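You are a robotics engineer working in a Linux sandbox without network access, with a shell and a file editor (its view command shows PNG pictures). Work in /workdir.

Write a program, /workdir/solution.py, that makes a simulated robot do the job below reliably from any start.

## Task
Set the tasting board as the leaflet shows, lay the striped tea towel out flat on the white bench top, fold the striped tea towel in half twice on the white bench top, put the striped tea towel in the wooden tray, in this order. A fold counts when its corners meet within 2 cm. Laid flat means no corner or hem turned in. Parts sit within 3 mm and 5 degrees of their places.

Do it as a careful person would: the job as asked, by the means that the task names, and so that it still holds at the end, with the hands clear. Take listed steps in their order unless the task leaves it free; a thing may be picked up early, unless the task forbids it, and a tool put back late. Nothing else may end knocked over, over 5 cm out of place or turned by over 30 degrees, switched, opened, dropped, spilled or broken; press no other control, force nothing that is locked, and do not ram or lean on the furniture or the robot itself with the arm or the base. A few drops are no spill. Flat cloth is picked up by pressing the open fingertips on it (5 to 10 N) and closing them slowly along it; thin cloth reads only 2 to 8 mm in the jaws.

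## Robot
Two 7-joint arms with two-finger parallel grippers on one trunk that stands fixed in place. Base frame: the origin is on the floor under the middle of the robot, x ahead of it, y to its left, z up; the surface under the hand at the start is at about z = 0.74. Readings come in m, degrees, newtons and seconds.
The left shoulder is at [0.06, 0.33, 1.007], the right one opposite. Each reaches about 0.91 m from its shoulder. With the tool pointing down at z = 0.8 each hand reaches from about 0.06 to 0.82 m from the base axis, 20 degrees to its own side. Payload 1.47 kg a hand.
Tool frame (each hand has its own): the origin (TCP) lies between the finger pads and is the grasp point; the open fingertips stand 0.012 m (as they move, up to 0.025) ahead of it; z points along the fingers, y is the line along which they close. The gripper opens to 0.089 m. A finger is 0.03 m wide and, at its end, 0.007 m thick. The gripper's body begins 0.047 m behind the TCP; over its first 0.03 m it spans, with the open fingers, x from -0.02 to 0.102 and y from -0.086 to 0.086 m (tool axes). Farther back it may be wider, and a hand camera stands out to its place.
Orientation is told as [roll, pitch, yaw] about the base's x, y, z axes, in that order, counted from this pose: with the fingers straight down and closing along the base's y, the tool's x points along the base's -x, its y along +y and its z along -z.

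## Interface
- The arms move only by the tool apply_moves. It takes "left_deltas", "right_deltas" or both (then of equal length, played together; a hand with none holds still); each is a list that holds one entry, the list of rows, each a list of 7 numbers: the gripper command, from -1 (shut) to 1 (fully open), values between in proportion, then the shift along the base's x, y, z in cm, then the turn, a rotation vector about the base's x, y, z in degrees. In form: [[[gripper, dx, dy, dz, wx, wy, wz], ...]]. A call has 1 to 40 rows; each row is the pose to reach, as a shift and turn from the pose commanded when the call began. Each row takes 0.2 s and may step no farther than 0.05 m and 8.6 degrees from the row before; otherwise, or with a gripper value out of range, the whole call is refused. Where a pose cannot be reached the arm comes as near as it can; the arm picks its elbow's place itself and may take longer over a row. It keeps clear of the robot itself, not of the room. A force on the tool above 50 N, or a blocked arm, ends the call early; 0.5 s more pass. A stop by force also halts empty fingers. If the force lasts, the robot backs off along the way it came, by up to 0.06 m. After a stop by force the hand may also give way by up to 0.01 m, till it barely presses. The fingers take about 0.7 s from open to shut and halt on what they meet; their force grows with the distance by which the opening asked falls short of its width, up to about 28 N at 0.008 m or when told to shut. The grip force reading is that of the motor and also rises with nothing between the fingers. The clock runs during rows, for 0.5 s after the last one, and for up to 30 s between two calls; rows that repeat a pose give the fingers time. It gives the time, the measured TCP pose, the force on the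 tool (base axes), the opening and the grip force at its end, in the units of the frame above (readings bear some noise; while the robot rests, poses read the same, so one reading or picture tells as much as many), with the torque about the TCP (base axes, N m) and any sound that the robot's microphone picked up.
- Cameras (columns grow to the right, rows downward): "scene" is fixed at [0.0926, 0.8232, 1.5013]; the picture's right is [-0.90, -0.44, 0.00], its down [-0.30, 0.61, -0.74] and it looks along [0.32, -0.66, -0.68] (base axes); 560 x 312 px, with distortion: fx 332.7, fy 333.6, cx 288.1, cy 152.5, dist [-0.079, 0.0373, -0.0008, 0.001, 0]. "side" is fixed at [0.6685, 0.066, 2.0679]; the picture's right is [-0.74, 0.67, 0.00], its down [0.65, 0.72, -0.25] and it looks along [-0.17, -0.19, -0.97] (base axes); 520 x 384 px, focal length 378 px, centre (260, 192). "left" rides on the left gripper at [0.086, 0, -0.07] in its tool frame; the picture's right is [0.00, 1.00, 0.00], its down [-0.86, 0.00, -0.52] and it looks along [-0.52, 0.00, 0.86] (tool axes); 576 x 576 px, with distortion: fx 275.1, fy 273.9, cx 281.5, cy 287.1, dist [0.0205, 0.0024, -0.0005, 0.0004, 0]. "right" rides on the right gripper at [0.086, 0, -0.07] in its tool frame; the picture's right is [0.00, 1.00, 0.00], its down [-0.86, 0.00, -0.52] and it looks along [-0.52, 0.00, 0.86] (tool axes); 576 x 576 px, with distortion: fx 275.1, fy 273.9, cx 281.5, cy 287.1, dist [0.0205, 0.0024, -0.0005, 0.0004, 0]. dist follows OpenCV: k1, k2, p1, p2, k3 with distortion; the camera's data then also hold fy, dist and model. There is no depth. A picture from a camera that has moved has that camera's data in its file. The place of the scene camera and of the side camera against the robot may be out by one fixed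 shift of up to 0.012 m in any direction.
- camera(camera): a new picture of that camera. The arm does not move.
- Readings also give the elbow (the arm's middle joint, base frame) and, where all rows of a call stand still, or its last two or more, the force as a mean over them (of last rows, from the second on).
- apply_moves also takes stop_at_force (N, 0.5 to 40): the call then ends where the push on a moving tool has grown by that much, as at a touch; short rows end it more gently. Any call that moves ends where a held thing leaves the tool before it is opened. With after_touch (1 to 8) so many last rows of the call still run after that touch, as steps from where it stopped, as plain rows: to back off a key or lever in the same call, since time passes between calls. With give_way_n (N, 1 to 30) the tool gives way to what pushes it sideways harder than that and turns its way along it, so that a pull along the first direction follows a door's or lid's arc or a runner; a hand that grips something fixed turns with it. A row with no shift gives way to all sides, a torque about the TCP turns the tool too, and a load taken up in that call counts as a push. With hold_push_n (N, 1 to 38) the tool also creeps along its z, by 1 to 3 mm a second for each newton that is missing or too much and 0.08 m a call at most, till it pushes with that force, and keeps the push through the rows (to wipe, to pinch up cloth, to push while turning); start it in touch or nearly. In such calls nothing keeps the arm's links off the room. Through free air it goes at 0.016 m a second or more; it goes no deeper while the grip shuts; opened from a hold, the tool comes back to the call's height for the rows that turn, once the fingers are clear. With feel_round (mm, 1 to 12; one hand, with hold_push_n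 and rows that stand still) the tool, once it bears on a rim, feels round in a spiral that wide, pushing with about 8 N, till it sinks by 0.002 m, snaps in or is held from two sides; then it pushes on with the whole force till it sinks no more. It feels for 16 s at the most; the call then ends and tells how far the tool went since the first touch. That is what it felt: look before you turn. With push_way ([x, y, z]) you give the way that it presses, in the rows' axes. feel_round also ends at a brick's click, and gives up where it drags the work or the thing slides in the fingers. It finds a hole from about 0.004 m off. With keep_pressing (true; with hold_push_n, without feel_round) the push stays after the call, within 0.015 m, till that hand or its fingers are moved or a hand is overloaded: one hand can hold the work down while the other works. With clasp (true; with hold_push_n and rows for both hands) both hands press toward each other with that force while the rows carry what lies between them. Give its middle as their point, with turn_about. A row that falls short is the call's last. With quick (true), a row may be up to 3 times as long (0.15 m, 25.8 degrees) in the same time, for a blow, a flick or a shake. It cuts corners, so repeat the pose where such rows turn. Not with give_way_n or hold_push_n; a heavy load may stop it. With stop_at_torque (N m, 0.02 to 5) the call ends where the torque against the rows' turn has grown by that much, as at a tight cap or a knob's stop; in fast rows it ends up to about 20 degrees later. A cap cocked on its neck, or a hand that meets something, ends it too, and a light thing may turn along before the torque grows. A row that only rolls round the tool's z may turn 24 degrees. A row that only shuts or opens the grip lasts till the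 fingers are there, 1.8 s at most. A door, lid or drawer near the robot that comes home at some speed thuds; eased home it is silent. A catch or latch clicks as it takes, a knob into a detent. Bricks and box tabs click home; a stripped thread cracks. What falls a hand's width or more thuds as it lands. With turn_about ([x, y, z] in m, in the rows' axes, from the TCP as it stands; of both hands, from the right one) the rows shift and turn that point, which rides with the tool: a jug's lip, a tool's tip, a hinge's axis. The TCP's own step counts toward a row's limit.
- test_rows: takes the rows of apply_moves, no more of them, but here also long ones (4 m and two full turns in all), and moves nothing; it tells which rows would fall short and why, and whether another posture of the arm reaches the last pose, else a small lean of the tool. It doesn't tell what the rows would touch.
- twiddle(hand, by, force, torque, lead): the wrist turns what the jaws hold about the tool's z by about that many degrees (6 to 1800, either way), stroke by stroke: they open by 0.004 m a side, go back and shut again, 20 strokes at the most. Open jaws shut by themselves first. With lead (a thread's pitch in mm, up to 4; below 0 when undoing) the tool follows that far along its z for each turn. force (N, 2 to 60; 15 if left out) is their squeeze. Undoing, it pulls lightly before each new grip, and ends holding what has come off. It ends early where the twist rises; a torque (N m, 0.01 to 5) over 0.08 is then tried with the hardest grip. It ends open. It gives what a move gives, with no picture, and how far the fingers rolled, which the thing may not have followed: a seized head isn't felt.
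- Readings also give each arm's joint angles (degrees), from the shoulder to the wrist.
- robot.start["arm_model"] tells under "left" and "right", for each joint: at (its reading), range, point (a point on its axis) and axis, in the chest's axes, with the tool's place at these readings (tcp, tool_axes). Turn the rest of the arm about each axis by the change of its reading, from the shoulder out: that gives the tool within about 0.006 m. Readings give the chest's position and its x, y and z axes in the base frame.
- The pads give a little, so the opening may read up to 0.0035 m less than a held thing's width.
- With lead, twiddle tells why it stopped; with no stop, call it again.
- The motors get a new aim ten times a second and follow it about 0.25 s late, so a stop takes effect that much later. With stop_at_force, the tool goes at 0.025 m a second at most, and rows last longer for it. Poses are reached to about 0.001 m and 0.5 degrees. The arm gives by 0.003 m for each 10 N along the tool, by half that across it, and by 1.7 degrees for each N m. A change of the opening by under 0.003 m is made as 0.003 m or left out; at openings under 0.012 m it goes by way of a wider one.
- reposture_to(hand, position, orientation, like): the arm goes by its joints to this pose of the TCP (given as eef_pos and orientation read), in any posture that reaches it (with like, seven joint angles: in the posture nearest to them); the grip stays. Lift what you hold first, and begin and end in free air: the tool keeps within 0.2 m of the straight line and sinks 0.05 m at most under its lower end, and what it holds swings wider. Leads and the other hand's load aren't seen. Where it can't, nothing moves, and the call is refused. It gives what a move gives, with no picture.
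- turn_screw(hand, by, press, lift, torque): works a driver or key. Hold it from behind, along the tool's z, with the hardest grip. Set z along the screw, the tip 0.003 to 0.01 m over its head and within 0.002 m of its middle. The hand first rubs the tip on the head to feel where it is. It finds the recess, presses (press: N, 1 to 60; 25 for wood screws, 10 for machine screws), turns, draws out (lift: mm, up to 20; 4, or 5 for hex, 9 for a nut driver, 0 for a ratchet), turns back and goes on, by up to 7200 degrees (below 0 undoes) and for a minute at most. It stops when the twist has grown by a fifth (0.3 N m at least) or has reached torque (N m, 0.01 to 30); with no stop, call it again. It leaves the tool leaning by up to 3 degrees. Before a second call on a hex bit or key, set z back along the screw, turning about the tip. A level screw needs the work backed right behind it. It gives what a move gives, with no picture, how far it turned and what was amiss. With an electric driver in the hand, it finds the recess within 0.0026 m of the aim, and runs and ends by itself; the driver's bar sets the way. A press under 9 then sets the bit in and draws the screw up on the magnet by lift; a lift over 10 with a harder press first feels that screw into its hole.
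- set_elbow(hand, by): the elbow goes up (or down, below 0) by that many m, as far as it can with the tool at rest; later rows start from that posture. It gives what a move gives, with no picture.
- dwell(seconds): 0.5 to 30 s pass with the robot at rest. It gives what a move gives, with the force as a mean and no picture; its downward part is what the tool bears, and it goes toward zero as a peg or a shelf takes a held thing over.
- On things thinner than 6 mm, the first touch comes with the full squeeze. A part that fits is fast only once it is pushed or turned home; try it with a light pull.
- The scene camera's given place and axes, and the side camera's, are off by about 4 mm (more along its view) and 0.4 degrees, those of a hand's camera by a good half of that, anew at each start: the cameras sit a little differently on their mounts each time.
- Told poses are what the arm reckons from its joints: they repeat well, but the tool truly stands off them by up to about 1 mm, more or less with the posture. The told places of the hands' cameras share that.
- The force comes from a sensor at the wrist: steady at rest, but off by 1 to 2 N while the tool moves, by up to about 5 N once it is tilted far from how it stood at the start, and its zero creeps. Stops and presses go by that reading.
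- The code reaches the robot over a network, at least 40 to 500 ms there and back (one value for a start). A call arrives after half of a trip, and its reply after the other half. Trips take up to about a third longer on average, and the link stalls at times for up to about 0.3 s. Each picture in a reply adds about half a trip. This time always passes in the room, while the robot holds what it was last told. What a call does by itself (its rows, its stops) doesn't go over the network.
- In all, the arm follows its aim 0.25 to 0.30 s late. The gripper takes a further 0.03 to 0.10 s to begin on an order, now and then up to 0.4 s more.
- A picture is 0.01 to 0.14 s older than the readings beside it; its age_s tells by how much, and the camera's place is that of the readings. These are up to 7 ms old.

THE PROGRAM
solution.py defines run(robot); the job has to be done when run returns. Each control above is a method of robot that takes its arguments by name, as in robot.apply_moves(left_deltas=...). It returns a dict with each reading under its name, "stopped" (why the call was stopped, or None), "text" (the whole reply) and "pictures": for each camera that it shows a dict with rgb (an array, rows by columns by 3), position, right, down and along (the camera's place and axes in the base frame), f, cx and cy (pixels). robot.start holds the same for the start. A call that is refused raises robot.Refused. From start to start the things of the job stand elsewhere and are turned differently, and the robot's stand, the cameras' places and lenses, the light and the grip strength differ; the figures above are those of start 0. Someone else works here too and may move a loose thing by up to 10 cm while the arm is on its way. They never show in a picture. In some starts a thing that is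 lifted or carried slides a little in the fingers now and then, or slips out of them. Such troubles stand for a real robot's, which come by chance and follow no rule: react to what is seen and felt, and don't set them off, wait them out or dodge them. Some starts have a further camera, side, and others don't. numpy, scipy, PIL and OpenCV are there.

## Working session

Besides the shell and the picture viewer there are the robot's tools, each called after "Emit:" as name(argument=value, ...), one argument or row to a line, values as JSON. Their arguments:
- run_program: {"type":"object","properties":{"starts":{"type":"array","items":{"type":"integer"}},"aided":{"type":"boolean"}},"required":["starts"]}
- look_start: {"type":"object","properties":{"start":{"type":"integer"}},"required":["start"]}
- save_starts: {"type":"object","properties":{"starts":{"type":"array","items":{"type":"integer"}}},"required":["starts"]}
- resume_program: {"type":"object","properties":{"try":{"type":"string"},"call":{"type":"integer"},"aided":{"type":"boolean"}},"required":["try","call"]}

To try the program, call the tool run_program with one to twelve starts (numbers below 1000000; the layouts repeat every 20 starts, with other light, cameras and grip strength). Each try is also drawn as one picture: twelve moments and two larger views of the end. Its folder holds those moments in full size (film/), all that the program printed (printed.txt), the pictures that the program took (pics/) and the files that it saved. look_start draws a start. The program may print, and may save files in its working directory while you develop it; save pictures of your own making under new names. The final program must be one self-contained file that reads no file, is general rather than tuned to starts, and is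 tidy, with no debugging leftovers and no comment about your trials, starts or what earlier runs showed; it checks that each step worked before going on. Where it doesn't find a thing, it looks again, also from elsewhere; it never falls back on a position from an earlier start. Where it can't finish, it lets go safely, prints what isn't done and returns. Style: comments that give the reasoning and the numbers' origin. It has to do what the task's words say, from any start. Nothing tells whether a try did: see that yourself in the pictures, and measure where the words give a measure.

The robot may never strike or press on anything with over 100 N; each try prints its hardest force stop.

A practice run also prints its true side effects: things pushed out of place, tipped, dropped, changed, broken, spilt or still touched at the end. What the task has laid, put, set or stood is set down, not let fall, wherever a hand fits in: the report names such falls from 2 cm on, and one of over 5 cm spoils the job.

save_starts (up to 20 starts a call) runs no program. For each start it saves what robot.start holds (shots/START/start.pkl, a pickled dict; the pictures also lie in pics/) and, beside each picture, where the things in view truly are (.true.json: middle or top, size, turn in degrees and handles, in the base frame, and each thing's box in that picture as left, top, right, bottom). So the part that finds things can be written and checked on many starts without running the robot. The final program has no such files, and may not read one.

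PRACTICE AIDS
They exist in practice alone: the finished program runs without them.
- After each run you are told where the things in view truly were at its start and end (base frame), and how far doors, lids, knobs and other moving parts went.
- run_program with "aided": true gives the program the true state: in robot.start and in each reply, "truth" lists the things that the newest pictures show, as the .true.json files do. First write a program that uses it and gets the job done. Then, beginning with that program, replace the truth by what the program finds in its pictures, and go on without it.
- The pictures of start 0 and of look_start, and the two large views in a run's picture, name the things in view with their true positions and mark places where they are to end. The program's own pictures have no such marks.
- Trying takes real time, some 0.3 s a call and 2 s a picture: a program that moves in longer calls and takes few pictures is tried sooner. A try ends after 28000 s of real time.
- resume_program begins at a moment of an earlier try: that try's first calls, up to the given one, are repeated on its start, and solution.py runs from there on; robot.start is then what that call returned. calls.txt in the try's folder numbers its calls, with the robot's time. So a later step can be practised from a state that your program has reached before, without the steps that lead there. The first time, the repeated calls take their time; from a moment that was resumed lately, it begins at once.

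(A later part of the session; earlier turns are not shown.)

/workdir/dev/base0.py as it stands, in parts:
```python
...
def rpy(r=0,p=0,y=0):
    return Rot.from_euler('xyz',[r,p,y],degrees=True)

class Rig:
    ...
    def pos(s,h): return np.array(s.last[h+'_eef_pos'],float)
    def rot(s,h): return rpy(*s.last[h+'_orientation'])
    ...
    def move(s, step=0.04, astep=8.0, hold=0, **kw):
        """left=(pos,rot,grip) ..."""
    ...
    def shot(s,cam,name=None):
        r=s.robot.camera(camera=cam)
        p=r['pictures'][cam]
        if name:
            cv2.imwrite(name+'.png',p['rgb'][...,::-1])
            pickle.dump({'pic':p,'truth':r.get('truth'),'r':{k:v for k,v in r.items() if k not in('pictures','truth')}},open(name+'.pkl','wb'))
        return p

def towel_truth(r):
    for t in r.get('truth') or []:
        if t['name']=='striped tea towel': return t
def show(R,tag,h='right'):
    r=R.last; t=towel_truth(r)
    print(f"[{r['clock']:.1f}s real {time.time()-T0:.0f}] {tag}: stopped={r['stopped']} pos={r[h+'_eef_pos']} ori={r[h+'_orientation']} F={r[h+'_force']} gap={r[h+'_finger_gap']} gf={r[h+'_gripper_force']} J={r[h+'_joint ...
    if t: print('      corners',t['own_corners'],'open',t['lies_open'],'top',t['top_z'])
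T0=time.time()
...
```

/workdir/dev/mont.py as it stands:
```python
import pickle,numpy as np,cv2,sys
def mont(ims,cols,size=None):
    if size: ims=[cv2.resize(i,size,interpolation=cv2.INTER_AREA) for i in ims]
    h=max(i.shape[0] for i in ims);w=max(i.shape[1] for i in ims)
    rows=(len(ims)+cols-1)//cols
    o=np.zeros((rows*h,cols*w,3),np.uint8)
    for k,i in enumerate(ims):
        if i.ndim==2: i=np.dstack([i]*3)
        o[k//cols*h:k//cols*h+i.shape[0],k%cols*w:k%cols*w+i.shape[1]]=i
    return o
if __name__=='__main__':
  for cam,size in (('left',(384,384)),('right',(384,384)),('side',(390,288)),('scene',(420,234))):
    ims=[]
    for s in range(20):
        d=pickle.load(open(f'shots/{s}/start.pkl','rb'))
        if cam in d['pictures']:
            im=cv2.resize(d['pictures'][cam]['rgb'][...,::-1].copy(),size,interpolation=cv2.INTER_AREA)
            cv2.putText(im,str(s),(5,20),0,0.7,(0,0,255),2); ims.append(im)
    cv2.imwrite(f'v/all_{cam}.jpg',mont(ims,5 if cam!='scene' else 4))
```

Emit:
run_program(
  starts=[0],
  aided=true,
)

```text
start 0: the program ran to its end; ended at 21 s after 12 calls; force stops 0; side effects: tasting towel is still touched; picture: runs/003_start0/film.png
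truly, at the start (base frame, m): tasting board middle [0.501, 0.073, 0.749], turned 26.0 degrees; brewing cup middle [0.514, 0.37, 0.768], turned 99.0 degrees; china lid middle [0.496, 0.254, 0.754], turned 95.0 degrees; tasting bowl middle [0.343, 0.229, 0.759], turned -60.0 degrees; tasting bowl middle [0.247, 0.19, 0.759], turned -71.0 degrees; tasting bowl middle [0.342, 0.011, 0.759], turned 95.0 degrees; striped tea towel middle [0.503, -0.167, 0.758], its own corners [[0.417, -0.168, 0.741], [0.482, -0.193, 0.741], [0.578, -0.112, 0.741], [0.514, -0.115, 0.744]], 22% lying open; white bench top top [0.546, -0.16, 0.74], turned -90.0 degrees; towel tray top [0.386, -0.52, 0.745], turned -90.0 degrees; wooden tray middle [0.386, -0.52, 0.752], turned -90.0 degrees; leaflet middle [0.743, 0.142, 0.873], turned -90.0 degrees
truly, at the end (base frame, m): tasting board middle [0.501, 0.073, 0.749], turned 26.0 degrees; brewing cup middle [0.514, 0.37, 0.768], turned 99.0 degrees; china lid middle [0.496, 0.254, 0.754], turned 95.0 degrees; tasting bowl middle [0.343, 0.229, 0.759], turned -60.0 degrees; tasting bowl middle [0.247, 0.19, 0.759], turned -71.0 degrees; tasting bowl middle [0.342, 0.011, 0.759], turned 95.0 degrees; striped tea towel middle [0.488, -0.184, 1.113], its own corners [[0.442, -0.182, 1.174], [0.499, -0.191, 1.161], [0.489, -0.197, 0.927], [0.451, -0.12, 0.957]], 9% lying open; white bench top top [0.546, -0.16, 0.74], turned -90.0 degrees; towel tray top [0.386, -0.52, 0.745], turned -90.0 degrees; leaflet middle [0.743, 0.142, 0.873], turned -90.0 degrees
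[2.2s real 1] above: stopped=None pos=[0.4198, -0.185, 0.8205] ori=[-0.1, 0.1, 0.0] F=[0.2, -0.2, 0.1] gap=0.0707 gf=0.0 J=[109.1, -10.5, -88.3, 144.4, -17.6, 37.4, -144.9]
      corners [[0.417, -0.168, 0.741], [0.482, -0.193, 0.741], [0.578, -0.112, 0.741], [0.514, -0.115, 0.744]] open 0.22 top 0.793
[5.7s real 8] touch: stopped=stopped in row 2 (right hand): the force on the tool changed by as much as was asked; the commanded pose now lies on the row's line, as far along as the tool got pos=[0.421, -0.1839, 0.7612] ori=[-0.1, -0.1, 0.1] F=[0.1, 0.4, 2.0] gap=0.0711 gf=0.6 J=[138.9, -20.4, -121.1, 143.9, -36.4, 30.4, -131.4]
      corners [[0.418, -0.169, 0.741], [0.485, -0.194, 0.741], [0.578, -0.112, 0.741], [0.514, -0.114, 0.744]] open 0.21 top 0.792
[11.3s real 29] closed: stopped=None pos=[0.4215, -0.1848, 0.7681] ori=[-0.2, -0.3, 0.1] F=[-0.3, -0.9, 8.2] gap=0.0112 gf=25.1 J=[136.4, -19.3, -118.4, 144.1, -35.0, 31.0, -132.5]
      corners [[0.412, -0.181, 0.742], [0.475, -0.202, 0.741], [0.578, -0.112, 0.741], [0.514, -0.114, 0.743]] open 0.19 top 0.792
clock: 11.3
left_eef_pos: [0.3829, 0.0827, 1.064]
left_orientation: [0.0, 0.0, 0.0]
left_force: [0.0, 0.0, 0.0]
left_mean force: [0.05, 0.03, 0.02]
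left_ft_torque: [0.01, 0.01, 0.0]
left_finger_gap: 0.0889
left_gripper_force: 0.0
left_joint angles: [42.0, -14.1, -4.0, 115.8, -1.0, 78.4, -141.6]
left
[13.2s real 41] lift: stopped=None pos=[0.4477, -0.1857, 0.9475] ori=[0.3, 0.2, 0.0] F=[0.2, 0.1, -0.3] gap=0.008 gf=27.2 J=[89.3, -22.4, -63.5, 129.5, -22.1, 62.8, -141.8]
      corners [[0.438, -0.184, 0.921], [0.496, -0.192, 0.908], [0.564, -0.138, 0.741], [0.497, -0.071, 0.741]] open 0.16 top 0.972
[16.4s real 52] lift: stopped=None pos=[0.451, -0.1848, 1.2004] ori=[-0.1, 0.1, 0.0] F=[0.0, 0.2, -0.6] gap=0.008 gf=27.4 J=[92.9, -14.5, -59.3, 84.3, -12.8, 103.0, -148.5]
      corners [[0.442, -0.183, 1.174], [0.499, -0.192, 1.161], [0.496, -0.195, 0.927], [0.456, -0.117, 0.957]] open 0.1 top 1.225
[19.7s real 65] left: stopped=None pos=[0.4496, 0.1405, 0.9816] ori=[-14.1, -43.8, -55.6] F=[-0.5, -0.2, 0.4] gap=0.0889 gf=0.1 J=[108.1, -115.7, -64.7, 141.3, -79.7, 80.5, -175.1]
      corners [[0.442, -0.183, 1.174], [0.499, -0.192, 1.161], [0.488, -0.198, 0.928], [0.451, -0.121, 0.957]] open 0.09 top 1.224
```

```bash
cd /workdir; cat > dev/vw.py <<'E'
#!/usr/bin/env python3
"""vw.py RUN cols scale names... -> v/a.jpg"""
import cv2,sys,glob,os
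sys.path.insert(0,'/workdir/dev')
from mont import mont
run=glob.glob('/workdir/runs/'+sys.argv[1]+'*')[0]; cols=int(sys.argv[2]); sc=float(sys.argv[3])
ims=[]
for n in sys.argv[4:]:
    for f in sorted(glob.glob(run+'/'+n+'.png')+glob.glob(run+'/'+n+'.jpg')):
        im=cv2.resize(cv2.imread(f),None,fx=sc,fy=sc,interpolation=cv2.INTER_AREA if sc<1 else cv2.INTER_CUBIC)
        cv2.putText(im,os.path.basename(f)[:-4],(3,14),0,0.5,(0,0,255),1); ims.append(im)
cv2.imwrite(os.environ.get('O','/workdir/v/a.jpg'),mont(ims,cols),[1,88])
E
chmod +x dev/vw.py; dev/vw.py 003 3 1 touch closed 'hang_*'
```

```text
(no output)
```

View /workdir/v/a.jpg

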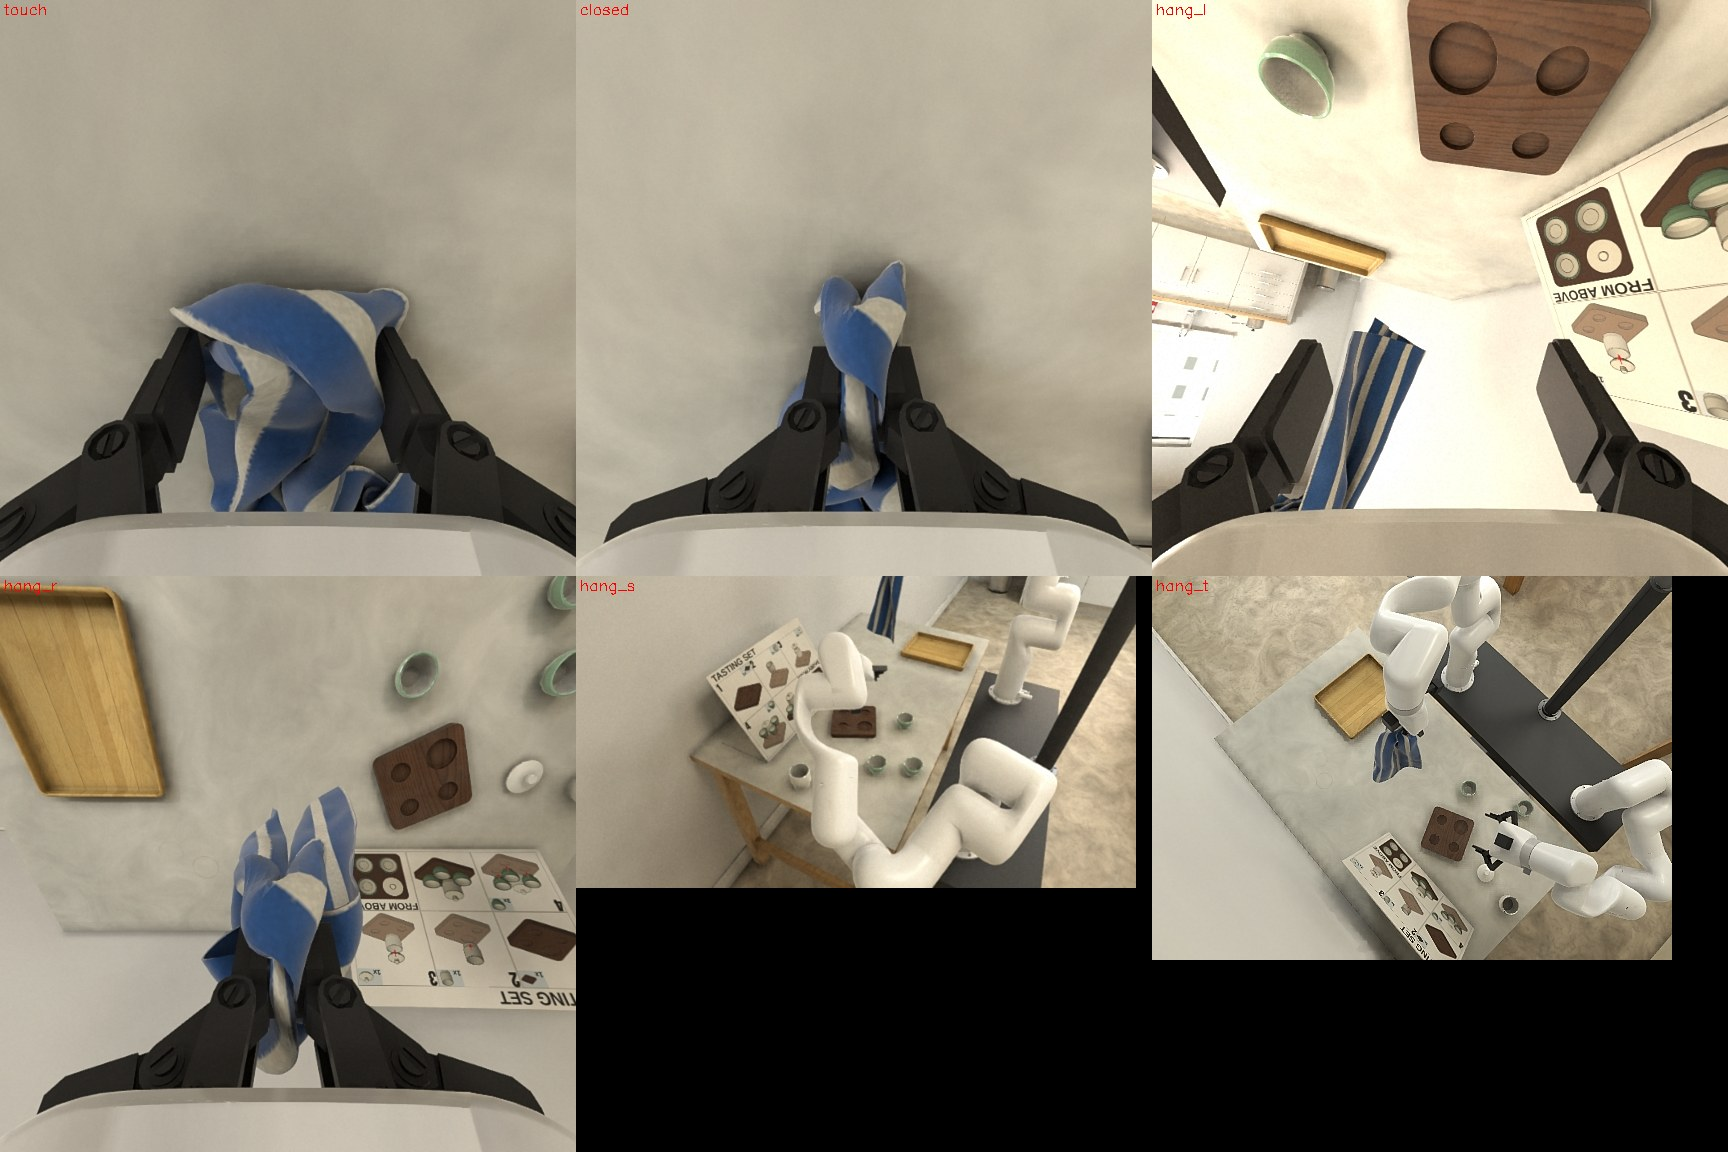

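```bash
cd /workdir; cat >> dev/base0.py <<'E'

def project(pic, P):
    P=np.asarray(P,float)
    d=P-pic['position']
    z=d@pic['along']; zz=np.where(z>1e-3,z,np.nan)
    x=(d@pic['right'])/zz; y=(d@pic['down'])/zz
    k=pic.get('dist')
    if k is not None:
        r2=x*x+y*y; s=1+k[0]*r2+k[1]*r2*r2+k[4]*r2**3
        x,y=x*s+2*k[2]*x*y+k[3]*(r2+2*x*x), y*s+k[2]*(r2+2*y*y)+2*k[3]*x*y
    return np.stack([pic['cx']+pic['f']*x, pic['cy']+pic.get('fy',pic['f'])*y],-1)
def ortho(pic,x0,x1,y0,y1,z=0.742,res=0.001):
    X,Y=np.meshgrid(np.arange(x1,x0,-res),np.arange(y1,y0,-res),indexing='ij')
    uv=np.nan_to_num(project(pic,np.stack([X,Y,np.full_like(X,z)],-1)),nan=-9).astype(np.float32)
    return cv2.remap(pic['rgb'],uv[...,0],uv[...,1],cv2.INTER_LINEAR),X,Y
def blue(im):
    f=im.astype(np.float32)+8
    return (f[...,2]/f[...,0]>1.3)&(f[...,2]>40)
def path(R,hold=0,**kw):
    """left=[(pos,rot,grip),...] one per row"""
    args={}
    for h in('left','right'):
        if h in kw:
            W=kw.pop(h); p0,r0=R.pos(h),R.rot(h)
            rr=[[float(g)]+list(map(float,(np.array(p)-p0)*100))+list(map(float,(r*r0.inv()).as_rotvec(degrees=True))) for p,r,g in W]
            args[h+'_deltas']=[rr+[rr[-1]]*hold]; R.grip[h]=W[-1][2]
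    R.last=R.robot.apply_moves(**args,**kw); return R.last
def line(pts,step):
    pts=np.array(pts,float); s=np.r_[0,np.cumsum(np.linalg.norm(np.diff(pts,axis=0),axis=1))]
    n=int(np.ceil(s[-1]/step)); t=np.linspace(0,s[-1],n+1)[1:]
    return np.stack([np.interp(t,s,pts[:,i]) for i in range(pts.shape[1])],-1)
E
cat dev/base0.py > solution.py; cat >> solution.py <<'E'

def run(robot):
    R=Rig(robot)
    b=[t for t in robot.start['truth'] if t['name']=='white bench top'][0]['top']
    bx,by=b[:2]
    R.move(right=([bx-0.08,by,1.0],rpy(0,18,0)),left=([0.4,0.35,1.1],))
    p=R.shot('right','a0'); o,X,Y=ortho(p,bx-0.35,bx+0.2,by-0.25,by+0.25,0.755); m=blue(o)
    pts=np.c_[X[m],Y[m]]
    e=pts[pts[:,0]<np.percentile(pts[:,0],0.5)+0.05].mean(0)
    R.move(right=([e[0],e[1],0.80],rpy(0,0,0),0.6)); 
    R.move(right=([e[0],e[1],0.77],rpy(0,0,0),0.6)); 
    R.move(right=([e[0],e[1],0.77],rpy(0,0,0),-1),hold=3); show(R,'closed')
    R.move(right=([bx-0.1,by-0.04,1.12],rpy(0,0,0),-1),hold=2); show(R,'up')
    R.move(right=([bx+0.03,by-0.06,1.06],rpy(0,0,0),-1),hold=2)
    path(R,right=[(q,rpy(),-1) for q in line([R.pos('right'),[bx+0.0,by-0.05,0.99],[bx-0.25,by-0.04,0.80],[bx-0.28,by-0.04,0.785]],0.03)]); show(R,'down')
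    R.move(right=(None,None,0.6),hold=2)
    R.move(right=([bx-0.14,by-0.04,1.0],rpy(0,18,0))); show(R,'end')
    p=R.shot('right','a1'); o,X,Y=ortho(p,bx-0.35,bx+0.2,by-0.25,by+0.25,0.745)
    o=o[...,::-1].copy()
    for k,c in enumerate(towel_truth(R.last)['own_corners']):
        q=(int((by+0.25-c[1])*1000),int((bx+0.2-c[0])*1000)); cv2.circle(o,q,4,(0,0,255),1); cv2.putText(o,str(k),q,0,0.5,(0,0,255))
    cv2.imwrite('o1.png',o)
E
```

```text
(no output)
```

Emit:
run_program(
  starts=[0,2,5,7,9,11,13,14],
  aided=true,
)

```text
start 0: the program ran to its end; ended at 21 s after 11 calls; force stops 0; side effects: none; picture: runs/004_start0/film.png
truly, at the start (base frame, m): tasting board middle [0.501, 0.073, 0.749], turned 26.0 degrees; brewing cup middle [0.514, 0.37, 0.768], turned 99.0 degrees; china lid middle [0.496, 0.254, 0.754], turned 95.0 degrees; tasting bowl middle [0.343, 0.229, 0.759], turned -60.0 degrees; tasting bowl middle [0.247, 0.19, 0.759], turned -71.0 degrees; tasting bowl middle [0.342, 0.011, 0.759], turned 95.0 degrees; striped tea towel middle [0.503, -0.167, 0.758], its own corners [[0.417, -0.168, 0.741], [0.482, -0.193, 0.741], [0.578, -0.112, 0.741], [0.514, -0.115, 0.744]], 22% lying open; white bench top top [0.546, -0.16, 0.74], turned -90.0 degrees; towel tray top [0.386, -0.52, 0.745], turned -90.0 degrees; wooden tray middle [0.386, -0.52, 0.752], turned -90.0 degrees; leaflet middle [0.743, 0.142, 0.873], turned -90.0 degrees
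truly, at the end (base frame, m): tasting board middle [0.501, 0.073, 0.749], turned 26.0 degrees; brewing cup middle [0.514, 0.37, 0.768], turned 99.0 degrees; china lid middle [0.496, 0.254, 0.754], turned 95.0 degrees; tasting bowl middle [0.343, 0.229, 0.759], turned -60.0 degrees; tasting bowl middle [0.247, 0.19, 0.759], turned -71.0 degrees; tasting bowl middle [0.342, 0.011, 0.759], turned 95.0 degrees; striped tea towel middle [0.385, -0.197, 0.755], its own corners [[0.273, -0.184, 0.741], [0.342, -0.221, 0.741], [0.552, -0.235, 0.741], [0.538, -0.141, 0.742]], 30% lying open; white bench top top [0.546, -0.16, 0.74], turned -90.0 degrees; towel tray top [0.386, -0.52, 0.745], turned -90.0 degrees; wooden tray middle [0.386, -0.52, 0.752], turned -90.0 degrees
[7.6s real 11] closed: stopped=None pos=[0.407, -0.1783, 0.7706] ori=[-0.2, -0.5, 0.1] F=[0.1, -0.3, 3.5] gap=0.0123 gf=8.7 J=[136.3, -15.6, -116.5, 146.9, -30.6, 29.1, -133.9]
      corners [[0.417, -0.165, 0.741], [0.485, -0.197, 0.741], [0.579, -0.112, 0.741], [0.514, -0.114, 0.744]] open 0.19 top 0.792
[10.6s real 25] up: stopped=None pos=[0.4455, -0.2008, 1.1182] ori=[0.1, 0.3, 0.0] F=[0.1, -0.2, -0.7] gap=0.008 gf=26.3 J=[86.8, -25.2, -52.6, 104.8, -19.5, 91.4, -143.4]
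      corners [[0.459, -0.188, 1.078], [0.489, -0.212, 1.064], [0.505, -0.206, 0.828], [0.518, -0.122, 0.882]] open 0.09 top 1.138
[16.4s real 49] down: stopped=None pos=[0.2664, -0.1995, 0.7855] ori=[0.0, -0.1, -0.1] F=[0.2, 0.1, -0.4] gap=0.008 gf=26.5 J=[71.3, -29.5, -50.9, 171.7, -41.6, 35.2, -119.7]
      corners [[0.28, -0.187, 0.745], [0.341, -0.212, 0.741], [0.552, -0.235, 0.741], [0.537, -0.141, 0.742]] open 0.27 top 0.805
[20.2s real 55] end: stopped=None pos=[0.4054, -0.2001, 0.9993] ori=[0.1, 17.9, 0.0] F=[0.1, 0.5, -0.4] gap=0.0707 gf=0.0 J=[93.7, -20.3, -67.9, 116.7, -10.0, 87.3, -148.4]
      corners [[0.273, -0.184, 0.741], [0.342, -0.221, 0.741], [0.552, -0.235, 0.741], [0.538, -0.141, 0.742]] open 0.3 top 0.793

start 2: the program ran to its end; ended at 22 s after 11 calls; force stops 0; side effects: none; picture: runs/004_start2/film.png
truly, at the start (base frame, m): tasting board middle [0.524, 0.218, 0.749], turned 111.0 degrees; brewing cup middle [0.6, 0.39, 0.768], turned -112.0 degrees; china lid middle [0.47, 0.443, 0.754], turned 97.0 degrees; tasting bowl middle [0.287, 0.215, 0.759], turned -52.0 degrees; tasting bowl middle [0.314, 0.353, 0.759], turned -100.0 degrees; tasting bowl middle [0.309, 0.104, 0.759], turned 147.0 degrees; striped tea towel middle [0.501, -0.055, 0.759], its own corners [[0.401, -0.017, 0.741], [0.473, -0.082, 0.741], [0.61, -0.013, 0.741], [0.494, 0.02, 0.741]], 24% lying open; white bench top top [0.596, -0.06, 0.74], turned -90.0 degrees; towel tray top [0.436, -0.42, 0.745], turned -90.0 degrees; wooden tray middle [0.436, -0.42, 0.752], turned -90.0 degrees; leaflet middle [0.781, 0.266, 0.873], turned -91.0 degrees
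truly, at the end (base frame, m): tasting board middle [0.524, 0.218, 0.749], turned 111.0 degrees; brewing cup middle [0.6, 0.39, 0.768], turned -112.0 degrees; china lid middle [0.47, 0.443, 0.754], turned 97.0 degrees; tasting bowl middle [0.287, 0.215, 0.759], turned -52.0 degrees; tasting bowl middle [0.314, 0.353, 0.759], turned -100.0 degrees; tasting bowl middle [0.309, 0.104, 0.759], turned 147.0 degrees; striped tea towel middle [0.443, -0.113, 0.754], its own corners [[0.249, -0.09, 0.741], [0.379, -0.135, 0.741], [0.641, -0.123, 0.741], [0.543, -0.052, 0.741]], 34% lying open; white bench top top [0.596, -0.06, 0.74], turned -90.0 degrees; towel tray top [0.436, -0.42, 0.745], turned -90.0 degrees; wooden tray middle [0.436, -0.42, 0.752], turned -90.0 degrees
[8.2s real 14] closed: stopped=None pos=[0.4069, -0.0403, 0.7712] ori=[0.3, -0.4, 0.0] F=[0.3, 0.1, 0.9] gap=0.0057 gf=10.4 J=[89.9, 25.5, -48.8, 131.3, 33.7, 35.6, -164.3]
      corners [[0.367, -0.022, 0.746], [0.456, -0.086, 0.741], [0.61, -0.013, 0.741], [0.494, 0.02, 0.741]] open 0.23 top 0.805
[11.3s real 30] up: stopped=None pos=[0.4963, -0.1001, 1.1192] ori=[0.1, 0.0, -0.2] F=[-0.1, -0.1, -0.2] gap=0.0045 gf=28.1 J=[93.2, 11.8, -74.2, 86.9, 11.5, 89.9, -160.6]
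      corners [[0.447, -0.099, 1.098], [0.534, -0.121, 1.065], [0.524, -0.102, 0.805], [0.53, -0.06, 0.878]] open 0.08 top 1.15
[17.1s real 54] down: stopped=None pos=[0.3158, -0.1002, 0.7858] ori=[0.3, 0.1, 0.3] F=[0.3, 0.0, 0.0] gap=0.0045 gf=28.0 J=[97.5, -3.6, -56.8, 154.8, -6.1, 27.2, -134.1]
      corners [[0.267, -0.099, 0.765], [0.378, -0.131, 0.741], [0.641, -0.123, 0.741], [0.543, -0.052, 0.741]] open 0.31 top 0.819
[21.2s real 60] end: stopped=None pos=[0.4566, -0.1003, 0.9999] ori=[-0.1, 17.8, -0.2] F=[0.0, -0.2, 0.2] gap=0.0708 gf=0.1 J=[80.4, 19.5, -63.8, 96.9, 22.1, 92.4, -167.2]
      corners [[0.249, -0.09, 0.741], [0.379, -0.135, 0.741], [0.641, -0.123, 0.741], [0.543, -0.052, 0.741]] open 0.34 top 0.794

start 5: the program ran to its end; ended at 21 s after 11 calls; force stops 0; side effects: none; picture: runs/004_start5/film.png
truly, at the start (base frame, m): tasting board middle [0.651, 0.256, 0.749], turned 151.0 degrees; brewing cup middle [0.492, 0.22, 0.768], turned 170.0 degrees; china lid middle [0.42, 0.317, 0.754], turned 108.0 degrees; tasting bowl middle [0.391, 0.201, 0.759], turned 76.0 degrees; tasting bowl middle [0.686, 0.418, 0.759], turned -22.0 degrees; tasting bowl middle [0.509, 0.432, 0.759], turned 153.0 degrees; striped tea towel middle [0.548, -0.063, 0.76], its own corners [[0.46, -0.046, 0.741], [0.513, -0.093, 0.741], [0.665, 0.002, 0.741], [0.54, -0.085, 0.795]], 20% lying open; white bench top top [0.696, -0.06, 0.74], turned -90.0 degrees; towel tray top [0.536, -0.42, 0.745], turned -90.0 degrees; wooden tray middle [0.536, -0.42, 0.752], turned -90.0 degrees
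truly, at the end (base frame, m): tasting board middle [0.651, 0.256, 0.749], turned 151.0 degrees; brewing cup middle [0.492, 0.22, 0.768], turned 170.0 degrees; china lid middle [0.42, 0.317, 0.754], turned 108.0 degrees; tasting bowl middle [0.391, 0.201, 0.759], turned 76.0 degrees; tasting bowl middle [0.686, 0.418, 0.759], turned -22.0 degrees; tasting bowl middle [0.509, 0.432, 0.759], turned 153.0 degrees; striped tea towel middle [0.531, -0.117, 0.76], its own corners [[0.386, -0.068, 0.741], [0.474, -0.136, 0.741], [0.653, -0.129, 0.741], [0.692, -0.127, 0.743]], 21% lying open; white bench top top [0.696, -0.06, 0.74], turned -90.0 degrees; towel tray top [0.536, -0.42, 0.745], turned -90.0 degrees; wooden tray middle [0.536, -0.42, 0.752], turned -90.0 degrees
[8.0s real 14] closed: stopped=None pos=[0.4541, -0.0627, 0.7715] ori=[0.2, -0.1, -0.1] F=[-0.9, 0.0, 2.9] gap=0.0104 gf=22.9 J=[77.2, 27.4, -43.0, 125.9, 31.4, 37.3, -168.1]
      corners [[0.417, -0.038, 0.747], [0.509, -0.096, 0.741], [0.665, 0.002, 0.741], [0.541, -0.083, 0.797]] open 0.19 top 0.826
[11.1s real 28] up: stopped=None pos=[0.5959, -0.1009, 1.1187] ori=[0.1, 0.0, -0.1] F=[-0.2, 0.1, -0.4] gap=0.0059 gf=12.8 J=[51.0, 32.8, -49.8, 56.1, 25.0, 100.3, -168.9]
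      corners [[0.556, -0.083, 1.084], [0.614, -0.132, 1.075], [0.619, -0.117, 0.811], [0.728, -0.088, 0.888]] open 0.07 top 1.142
[16.8s real 51] down: stopped=None pos=[0.4158, -0.1003, 0.7855] ori=[-0.2, -0.3, 0.1] F=[0.0, -0.1, -0.3] gap=0.0059 gf=12.9 J=[70.9, 13.2, -36.9, 138.3, 14.4, 31.8, -157.6]
      corners [[0.376, -0.083, 0.752], [0.466, -0.136, 0.747], [0.653, -0.129, 0.741], [0.69, -0.127, 0.742]] open 0.18 top 0.81
[20.8s real 56] end: stopped=None pos=[0.5562, -0.0997, 1.0003] ori=[0.0, 17.8, -0.2] F=[-0.1, 0.2, -0.1] gap=0.0718 gf=0.0 J=[45.1, 34.6, -36.5, 67.8, 23.4, 101.0, -168.3]
      corners [[0.386, -0.068, 0.741], [0.474, -0.136, 0.741], [0.653, -0.129, 0.741], [0.692, -0.127, 0.743]] open 0.21 top 0.799

start 7: the program ran to its end; ended at 23 s after 11 calls; force stops 0; side effects: none; picture: runs/004_start7/film.png
truly, at the start (base frame, m): tasting board middle [0.532, 0.111, 0.749], turned 23.0 degrees; brewing cup middle [0.356, 0.085, 0.768], turned -133.0 degrees; china lid middle [0.376, 0.195, 0.754], turned -92.0 degrees; tasting bowl middle [0.425, 0.33, 0.759], turned 64.0 degrees; tasting bowl middle [0.319, 0.298, 0.759], turned 14.0 degrees; tasting bowl middle [0.263, -0.028, 0.759], turned 39.0 degrees; striped tea towel middle [0.445, -0.172, 0.76], its own corners [[0.348, -0.187, 0.741], [0.426, -0.216, 0.741], [0.512, -0.101, 0.741], [0.383, -0.056, 0.741]], 25% lying open; white bench top top [0.546, -0.16, 0.74], turned -90.0 degrees; towel tray top [0.386, -0.52, 0.745], turned -90.0 degrees; leaflet middle [0.76, 0.136, 0.873], turned -89.0 degrees
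truly, at the end (base frame, m): tasting board middle [0.532, 0.111, 0.749], turned 23.0 degrees; brewing cup middle [0.356, 0.085, 0.768], turned -133.0 degrees; china lid middle [0.376, 0.195, 0.754], turned -92.0 degrees; tasting bowl middle [0.425, 0.33, 0.759], turned 64.0 degrees; tasting bowl middle [0.319, 0.298, 0.759], turned 14.0 degrees; tasting bowl middle [0.263, -0.028, 0.759], turned 39.0 degrees; striped tea towel middle [0.406, -0.202, 0.753], its own corners [[0.253, -0.177, 0.746], [0.412, -0.198, 0.741], [0.619, -0.292, 0.741], [0.476, -0.144, 0.741]], 32% lying open; white bench top top [0.546, -0.16, 0.74], turned -90.0 degrees; towel tray top [0.386, -0.52, 0.745], turned -90.0 degrees; wooden tray middle [0.386, -0.52, 0.752], turned -90.0 degrees
[9.1s real 14] closed: stopped=None pos=[0.3607, -0.1936, 0.7702] ori=[0.0, -0.3, -0.1] F=[-0.2, 0.0, 2.3] gap=0.0067 gf=22.2 J=[84.1, -2.1, -60.6, 157.8, -4.9, 23.0, -152.0]
      corners [[0.362, -0.174, 0.744], [0.432, -0.219, 0.741], [0.512, -0.101, 0.741], [0.384, -0.056, 0.741]] open 0.24 top 0.804
[12.4s real 29] up: stopped=None pos=[0.4454, -0.1998, 1.1194] ori=[0.3, 0.1, 0.2] F=[-0.1, -0.2, -0.2] gap=0.004 gf=28.0 J=[77.2, -21.1, -46.8, 105.1, -15.0, 89.6, -147.8]
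      corners [[0.45, -0.183, 1.093], [0.445, -0.213, 0.986], [0.52, -0.225, 0.786], [0.419, -0.146, 0.881]] open 0.1 top 1.144
[18.5s real 54] down: stopped=None pos=[0.2652, -0.201, 0.7853] ori=[0.2, -0.1, -0.3] F=[0.0, -0.3, -0.1] gap=0.004 gf=27.9 J=[54.8, -24.6, -30.4, 173.6, -24.6, 30.0, -131.3]
      corners [[0.27, -0.183, 0.761], [0.412, -0.198, 0.741], [0.618, -0.292, 0.741], [0.476, -0.144, 0.741]] open 0.31 top 0.81
[22.7s real 60] end: stopped=None pos=[0.4057, -0.199, 0.9999] ori=[0.1, 17.8, 0.4] F=[-0.1, 0.5, -0.2] gap=0.0716 gf=0.0 J=[63.6, -8.8, -43.5, 116.7, 0.4, 86.4, -159.1]
      corners [[0.253, -0.177, 0.746], [0.412, -0.198, 0.741], [0.619, -0.292, 0.741], [0.476, -0.144, 0.741]] open 0.32 top 0.792

start 9: the program ran to its end; ended at 20 s after 11 calls; force stops 0; side effects: none; picture: runs/004_start9/film.png
truly, at the start (base frame, m): tasting board middle [0.669, 0.124, 0.749], turned -179.0 degrees; brewing cup middle [0.614, 0.273, 0.768], turned 154.0 degrees; china lid middle [0.581, 0.426, 0.754], turned 150.0 degrees; tasting bowl middle [0.5, 0.229, 0.759], turned -66.0 degrees; tasting bowl middle [0.512, 0.322, 0.759], turned 120.0 degrees; tasting bowl middle [0.473, 0.136, 0.759], turned -37.0 degrees; striped tea towel middle [0.608, -0.115, 0.758], its own corners [[0.53, -0.09, 0.741], [0.586, -0.147, 0.741], [0.713, -0.08, 0.741], [0.606, -0.015, 0.741]], 22% lying open; white bench top top [0.696, -0.11, 0.74], turned -90.0 degrees; towel tray top [0.536, -0.47, 0.745], turned -90.0 degrees; wooden tray middle [0.536, -0.47, 0.752], turned -90.0 degrees
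truly, at the end (base frame, m): tasting board middle [0.669, 0.124, 0.749], turned -179.0 degrees; brewing cup middle [0.614, 0.273, 0.768], turned 154.0 degrees; china lid middle [0.581, 0.426, 0.754], turned 150.0 degrees; tasting bowl middle [0.5, 0.229, 0.759], turned -66.0 degrees; tasting bowl middle [0.512, 0.322, 0.759], turned 120.0 degrees; tasting bowl middle [0.473, 0.136, 0.759], turned -37.0 degrees; striped tea towel middle [0.533, -0.159, 0.759], its own corners [[0.409, -0.12, 0.741], [0.511, -0.161, 0.741], [0.668, -0.18, 0.741], [0.682, -0.123, 0.741]], 21% lying open; white bench top top [0.696, -0.11, 0.74], turned -90.0 degrees; towel tray top [0.536, -0.47, 0.745], turned -90.0 degrees; wooden tray middle [0.536, -0.47, 0.752], turned -90.0 degrees
[7.6s real 13] closed: stopped=None pos=[0.5189, -0.1036, 0.7704] ori=[0.1, -0.4, -0.1] F=[-0.3, -0.2, 2.8] gap=0.006 gf=21.0 J=[54.7, 28.6, -29.1, 118.5, 22.2, 37.7, -169.1]
      corners [[0.529, -0.086, 0.741], [0.589, -0.147, 0.741], [0.713, -0.08, 0.741], [0.606, -0.015, 0.741]] open 0.21 top 0.8
[10.7s real 28] up: stopped=None pos=[0.5953, -0.1502, 1.1189] ori=[0.0, 0.2, 0.0] F=[0.3, 0.0, -0.4] gap=0.0056 gf=20.6 J=[43.8, 24.5, -37.6, 64.1, 14.8, 96.0, -169.7]
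      corners [[0.603, -0.138, 1.078], [0.622, -0.159, 1.033], [0.609, -0.151, 0.805], [0.63, -0.101, 0.897]] open 0.07 top 1.148
[15.7s real 50] down: stopped=None pos=[0.4151, -0.1496, 0.786] ori=[0.0, -0.1, 0.0] F=[0.4, 0.1, -0.1] gap=0.0056 gf=19.7 J=[59.0, 7.7, -31.2, 143.8, 7.8, 29.8, -158.8]
      corners [[0.424, -0.137, 0.745], [0.51, -0.162, 0.741], [0.668, -0.18, 0.741], [0.681, -0.123, 0.741]] open 0.2 top 0.812
[19.8s real 56] end: stopped=None pos=[0.5565, -0.1501, 1.0006] ori=[0.1, 17.9, 0.0] F=[0.3, -0.2, 0.0] gap=0.0712 gf=0.0 J=[41.0, 29.7, -33.8, 74.2, 18.8, 98.5, -171.9]
      corners [[0.409, -0.12, 0.741], [0.511, -0.161, 0.741], [0.668, -0.18, 0.741], [0.682, -0.123, 0.741]] open 0.21 top 0.798

start 11: the program ran to its end; ended at 21 s after 11 calls; force stops 0; side effects: none; picture: runs/004_start11/film.png
truly, at the start (base frame, m): tasting board middle [0.476, 0.075, 0.749], turned 69.0 degrees; brewing cup middle [0.426, 0.249, 0.768], turned -165.0 degrees; china lid middle [0.294, 0.354, 0.754], turned 112.0 degrees; tasting bowl middle [0.55, 0.217, 0.759], turned -93.0 degrees; tasting bowl middle [0.308, 0.215, 0.759], turned 86.0 degrees; tasting bowl middle [0.332, 0.025, 0.759], turned -89.0 degrees; striped tea towel middle [0.419, -0.139, 0.757], its own corners [[0.329, -0.134, 0.741], [0.412, -0.163, 0.741], [0.549, -0.087, 0.741], [0.391, -0.041, 0.741]], 24% lying open; white bench top top [0.546, -0.16, 0.74], turned -90.0 degrees; towel tray top [0.386, -0.52, 0.745], turned -90.0 degrees; leaflet middle [0.771, 0.112, 0.873], turned -92.0 degrees
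truly, at the end (base frame, m): tasting board middle [0.476, 0.075, 0.749], turned 69.0 degrees; brewing cup middle [0.426, 0.249, 0.768], turned -165.0 degrees; china lid middle [0.294, 0.354, 0.754], turned 112.0 degrees; tasting bowl middle [0.55, 0.217, 0.759], turned -93.0 degrees; tasting bowl middle [0.308, 0.215, 0.759], turned 86.0 degrees; tasting bowl middle [0.332, 0.025, 0.759], turned -89.0 degrees; striped tea towel middle [0.384, -0.199, 0.754], its own corners [[0.267, -0.182, 0.75], [0.363, -0.211, 0.741], [0.564, -0.237, 0.741], [0.459, -0.147, 0.741]], 38% lying open; white bench top top [0.546, -0.16, 0.74], turned -90.0 degrees; towel tray top [0.386, -0.52, 0.745], turned -90.0 degrees; wooden tray middle [0.386, -0.52, 0.752], turned -90.0 degrees
[8.2s real 12] closed: stopped=None pos=[0.323, -0.1488, 0.7702] ori=[0.0, -0.2, 0.2] F=[-0.2, -0.6, 1.0] gap=0.0064 gf=10.5 J=[90.6, -5.1, -58.4, 159.7, -11.4, 23.2, -137.5]
      corners [[0.333, -0.135, 0.743], [0.412, -0.166, 0.741], [0.549, -0.087, 0.741], [0.392, -0.037, 0.741]] open 0.22 top 0.797
[11.2s real 27] up: stopped=None pos=[0.4457, -0.2001, 1.1198] ori=[0.1, -0.1, -0.2] F=[0.3, -0.4, -0.2] gap=0.006 gf=9.7 J=[81.9, -23.1, -49.6, 105.0, -17.3, 90.3, -145.3]
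      corners [[0.462, -0.185, 1.09], [0.481, -0.217, 1.037], [0.499, -0.207, 0.819], [0.435, -0.157, 0.916]] open 0.09 top 1.146
[16.8s real 49] down: stopped=None pos=[0.2658, -0.2001, 0.7855] ori=[0.1, -0.1, 0.1] F=[0.8, 0.0, -0.1] gap=0.006 gf=9.2 J=[54.1, -24.2, -29.2, 173.5, -23.7, 29.9, -132.2]
      corners [[0.281, -0.185, 0.756], [0.362, -0.21, 0.741], [0.564, -0.237, 0.741], [0.459, -0.147, 0.741]] open 0.37 top 0.812
[20.7s real 55] end: stopped=None pos=[0.4059, -0.1997, 0.9995] ori=[0.2, 17.9, 0.1] F=[0.2, -0.7, 0.0] gap=0.0716 gf=0.1 J=[61.7, -8.5, -42.0, 116.8, 0.7, 86.3, -159.3]
      corners [[0.267, -0.182, 0.75], [0.363, -0.211, 0.741], [0.564, -0.237, 0.741], [0.459, -0.147, 0.741]] open 0.38 top 0.795

start 13: the program ran to its end; ended at 19 s after 11 calls; force stops 0; side effects: none; picture: runs/004_start13/film.png
truly, at the start (base frame, m): tasting board middle [0.631, 0.199, 0.749], turned -5.0 degrees; brewing cup middle [0.652, 0.419, 0.768], turned 30.0 degrees; china lid middle [0.712, 0.511, 0.754], turned -106.0 degrees; tasting bowl middle [0.485, 0.395, 0.759], turned -62.0 degrees; tasting bowl middle [0.459, 0.487, 0.759], turned -19.0 degrees; tasting bowl middle [0.446, 0.115, 0.759], turned -171.0 degrees; striped tea towel middle [0.6, -0.014, 0.757], its own corners [[0.501, -0.031, 0.741], [0.583, -0.05, 0.741], [0.686, 0.082, 0.741], [0.561, 0.1, 0.741]], 26% lying open; white bench top top [0.696, -0.01, 0.74], turned -90.0 degrees; towel tray top [0.536, -0.37, 0.745], turned -90.0 degrees; wooden tray middle [0.536, -0.37, 0.752], turned -90.0 degrees
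truly, at the end (base frame, m): tasting board middle [0.631, 0.199, 0.749], turned -5.0 degrees; brewing cup middle [0.652, 0.419, 0.768], turned 30.0 degrees; china lid middle [0.712, 0.511, 0.754], turned -106.0 degrees; tasting bowl middle [0.485, 0.395, 0.759], turned -62.0 degrees; tasting bowl middle [0.459, 0.487, 0.759], turned -19.0 degrees; tasting bowl middle [0.446, 0.115, 0.759], turned -171.0 degrees; striped tea towel middle [0.699, -0.039, 0.761], its own corners [[0.587, -0.03, 0.761], [0.659, -0.103, 0.742], [0.691, -0.121, 0.741], [0.675, -0.018, 0.755]], 20% lying open; white bench top top [0.696, -0.01, 0.74], turned -90.0 degrees; towel tray top [0.536, -0.37, 0.745], turned -90.0 degrees; wooden tray middle [0.536, -0.37, 0.752], turned -90.0 degrees
[8.4s real 13] closed: stopped=None pos=[0.514, -0.0382, 0.7707] ori=[0.0, -0.2, 0.0] F=[0.4, -0.6, 1.3] gap=0.0068 gf=7.8 J=[29.5, 29.3, 3.4, 112.2, -2.9, 38.4, -145.3]
      corners [[0.506, -0.034, 0.742], [0.586, -0.053, 0.741], [0.686, 0.082, 0.741], [0.561, 0.101, 0.741]] open 0.24 top 0.804
[11.3s real 26] up: stopped=None pos=[0.5962, -0.0502, 1.1191] ori=[0.3, 0.0, 0.0] F=[-0.5, 0.3, -0.5] gap=0.0068 gf=7.9 J=[24.7, 34.7, 5.9, 43.3, -3.2, 102.0, -151.2]
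      corners [[0.588, -0.046, 1.09], [0.633, -0.07, 1.061], [0.646, -0.081, 0.808], [0.566, -0.019, 0.939]] open 0.07 top 1.152
[14.2s real 36] down: stopped=None pos=[0.6745, -0.0591, 1.019] ori=[-0.2, -0.3, -0.2] F=[-0.2, 0.4, -0.5] gap=0.0068 gf=7.7 J=[23.8, 55.0, 0.5, 25.3, -0.7, 99.5, -155.8]
      corners [[0.667, -0.055, 0.99], [0.714, -0.081, 0.961], [0.688, -0.117, 0.741], [0.66, 0.016, 0.84]] open 0.08 top 1.052
[18.3s real 44] end: stopped=None pos=[0.5549, -0.0504, 0.9999] ori=[0.1, 17.8, 0.0] F=[0.5, 0.3, 0.0] gap=0.0711 gf=0.1 J=[23.7, 35.7, 3.8, 60.5, 6.0, 99.8, -152.8]
      corners [[0.587, -0.03, 0.761], [0.659, -0.103, 0.742], [0.691, -0.121, 0.741], [0.675, -0.018, 0.755]] open 0.2 top 0.808

start 14: the program ran to its end; ended at 25 s after 11 calls; force stops 0; side effects: none; picture: runs/004_start14/film.png
truly, at the start (base frame, m): tasting board middle [0.574, 0.12, 0.749], turned -62.0 degrees; brewing cup middle [0.542, 0.282, 0.768], turned 51.0 degrees; china lid middle [0.384, 0.382, 0.754], turned -15.0 degrees; tasting bowl middle [0.373, 0.283, 0.759], turned 93.0 degrees; tasting bowl middle [0.666, 0.305, 0.759], turned 22.0 degrees; tasting bowl middle [0.397, -0.005, 0.759], turned -37.0 degrees; striped tea towel middle [0.534, -0.127, 0.759], its own corners [[0.448, -0.13, 0.741], [0.516, -0.167, 0.741], [0.669, -0.044, 0.741], [0.539, -0.015, 0.742]], 23% lying open; white bench top top [0.646, -0.11, 0.74], turned -90.0 degrees; towel tray top [0.486, -0.47, 0.745], turned -90.0 degrees; wooden tray middle [0.486, -0.47, 0.752], turned -90.0 degrees
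truly, at the end (base frame, m): tasting board middle [0.574, 0.12, 0.749], turned -62.0 degrees; brewing cup middle [0.542, 0.282, 0.768], turned 51.0 degrees; china lid middle [0.384, 0.382, 0.754], turned -15.0 degrees; tasting bowl middle [0.373, 0.283, 0.759], turned 93.0 degrees; tasting bowl middle [0.666, 0.305, 0.759], turned 22.0 degrees; tasting bowl middle [0.397, -0.005, 0.759], turned -37.0 degrees; striped tea towel middle [0.489, -0.164, 0.754], its own corners [[0.318, -0.132, 0.75], [0.426, -0.188, 0.741], [0.686, -0.197, 0.741], [0.601, -0.071, 0.741]], 35% lying open; white bench top top [0.646, -0.11, 0.74], turned -90.0 degrees; towel tray top [0.486, -0.47, 0.745], turned -90.0 degrees; wooden tray middle [0.486, -0.47, 0.752], turned -90.0 degrees
[9.2s real 13] closed: stopped=None pos=[0.4508, -0.1418, 0.771] ori=[0.3, 0.0, -0.2] F=[0.0, 0.1, 0.3] gap=0.0064 gf=7.6 J=[69.4, 19.4, -42.1, 135.7, 25.2, 32.0, -172.6]
      corners [[0.451, -0.139, 0.741], [0.514, -0.17, 0.741], [0.669, -0.044, 0.741], [0.539, -0.015, 0.742]] open 0.21 top 0.807
[12.4s real 27] up: stopped=None pos=[0.5458, -0.1495, 1.1198] ori=[-0.1, 0.0, -0.1] F=[-0.1, 0.1, -0.3] gap=0.0064 gf=7.3 J=[63.8, 14.2, -52.1, 79.9, 11.1, 91.3, -167.2]
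      corners [[0.534, -0.123, 1.102], [0.575, -0.172, 1.068], [0.569, -0.17, 0.806], [0.583, -0.08, 0.889]] open 0.08 top 1.15
[19.8s real 54] down: stopped=None pos=[0.3671, -0.1497, 0.7851] ori=[-0.1, -0.1, -0.1] F=[-0.1, 0.1, 0.0] gap=0.0064 gf=7.1 J=[63.6, 0.2, -33.1, 152.4, 0.0, 27.5, -149.4]
      corners [[0.354, -0.123, 0.768], [0.42, -0.187, 0.743], [0.686, -0.197, 0.741], [0.601, -0.071, 0.741]] open 0.33 top 0.815
[24.0s real 60] end: stopped=None pos=[0.5058, -0.15, 0.9998] ori=[0.3, 18.1, -0.1] F=[0.0, -0.4, -0.2] gap=0.0717 gf=0.1 J=[54.2, 20.0, -43.0, 89.8, 17.2, 93.5, -170.6]
      corners [[0.318, -0.132, 0.75], [0.426, -0.188, 0.741], [0.686, -0.197, 0.741], [0.601, -0.071, 0.741]] open 0.35 top 0.79
```

```bash
ls /workdir/runs
```

```text
002_start0
003_start0
004_start0
004_start11
004_start13
004_start14
004_start2
004_start5
004_start7
004_start9
```

```bash
cd /workdir; cat > dev/vw.py <<'E'
#!/usr/bin/env python3
"""vw.py RUN cols scale names... -> v/a.jpg"""
import cv2,sys,glob,os,re
sys.path.insert(0,'/workdir/dev')
from mont import mont
runs=[]
for a in sys.argv[1].split(','):
    runs+=sorted(glob.glob('/workdir/runs/'+a+('' if '_start' in a else '_*')),key=lambda r:int(re.findall(r'start(\d+)',r)[0]))
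cols=int(sys.argv[2]); sc=float(sys.argv[3])
ims=[]
for run in runs:
  for n in sys.argv[4:]:
    for f in sorted(glob.glob(run+'/'+n+'.png')+glob.glob(run+'/'+n+'.jpg')):
        im=cv2.resize(cv2.imread(f),None,fx=sc,fy=sc,interpolation=cv2.INTER_AREA if sc<1 else cv2.INTER_CUBIC)
        cv2.putText(im,re.findall(r'start(\d+)',run)[0]+' '+os.path.basename(f)[:-4],(3,14),0,0.5,(0,0,255),1); ims.append(im)
cv2.imwrite(os.environ.get('O','/workdir/v/a.jpg'),mont(ims,cols),[1,88])
E
dev/vw.py 004 4 0.9 o1; cat runs/004_start13/calls.txt
```

```text
1 2.1 s apply_moves
2 2.3 s camera
3 5.2 s apply_moves
4 6.2 s apply_moves
5 8.4 s apply_moves
6 11.3 s apply_moves
7 12.7 s apply_moves
8 14.2 s apply_moves
9 16.7 s apply_moves
10 18.3 s apply_moves
11 18.4 s camera
```

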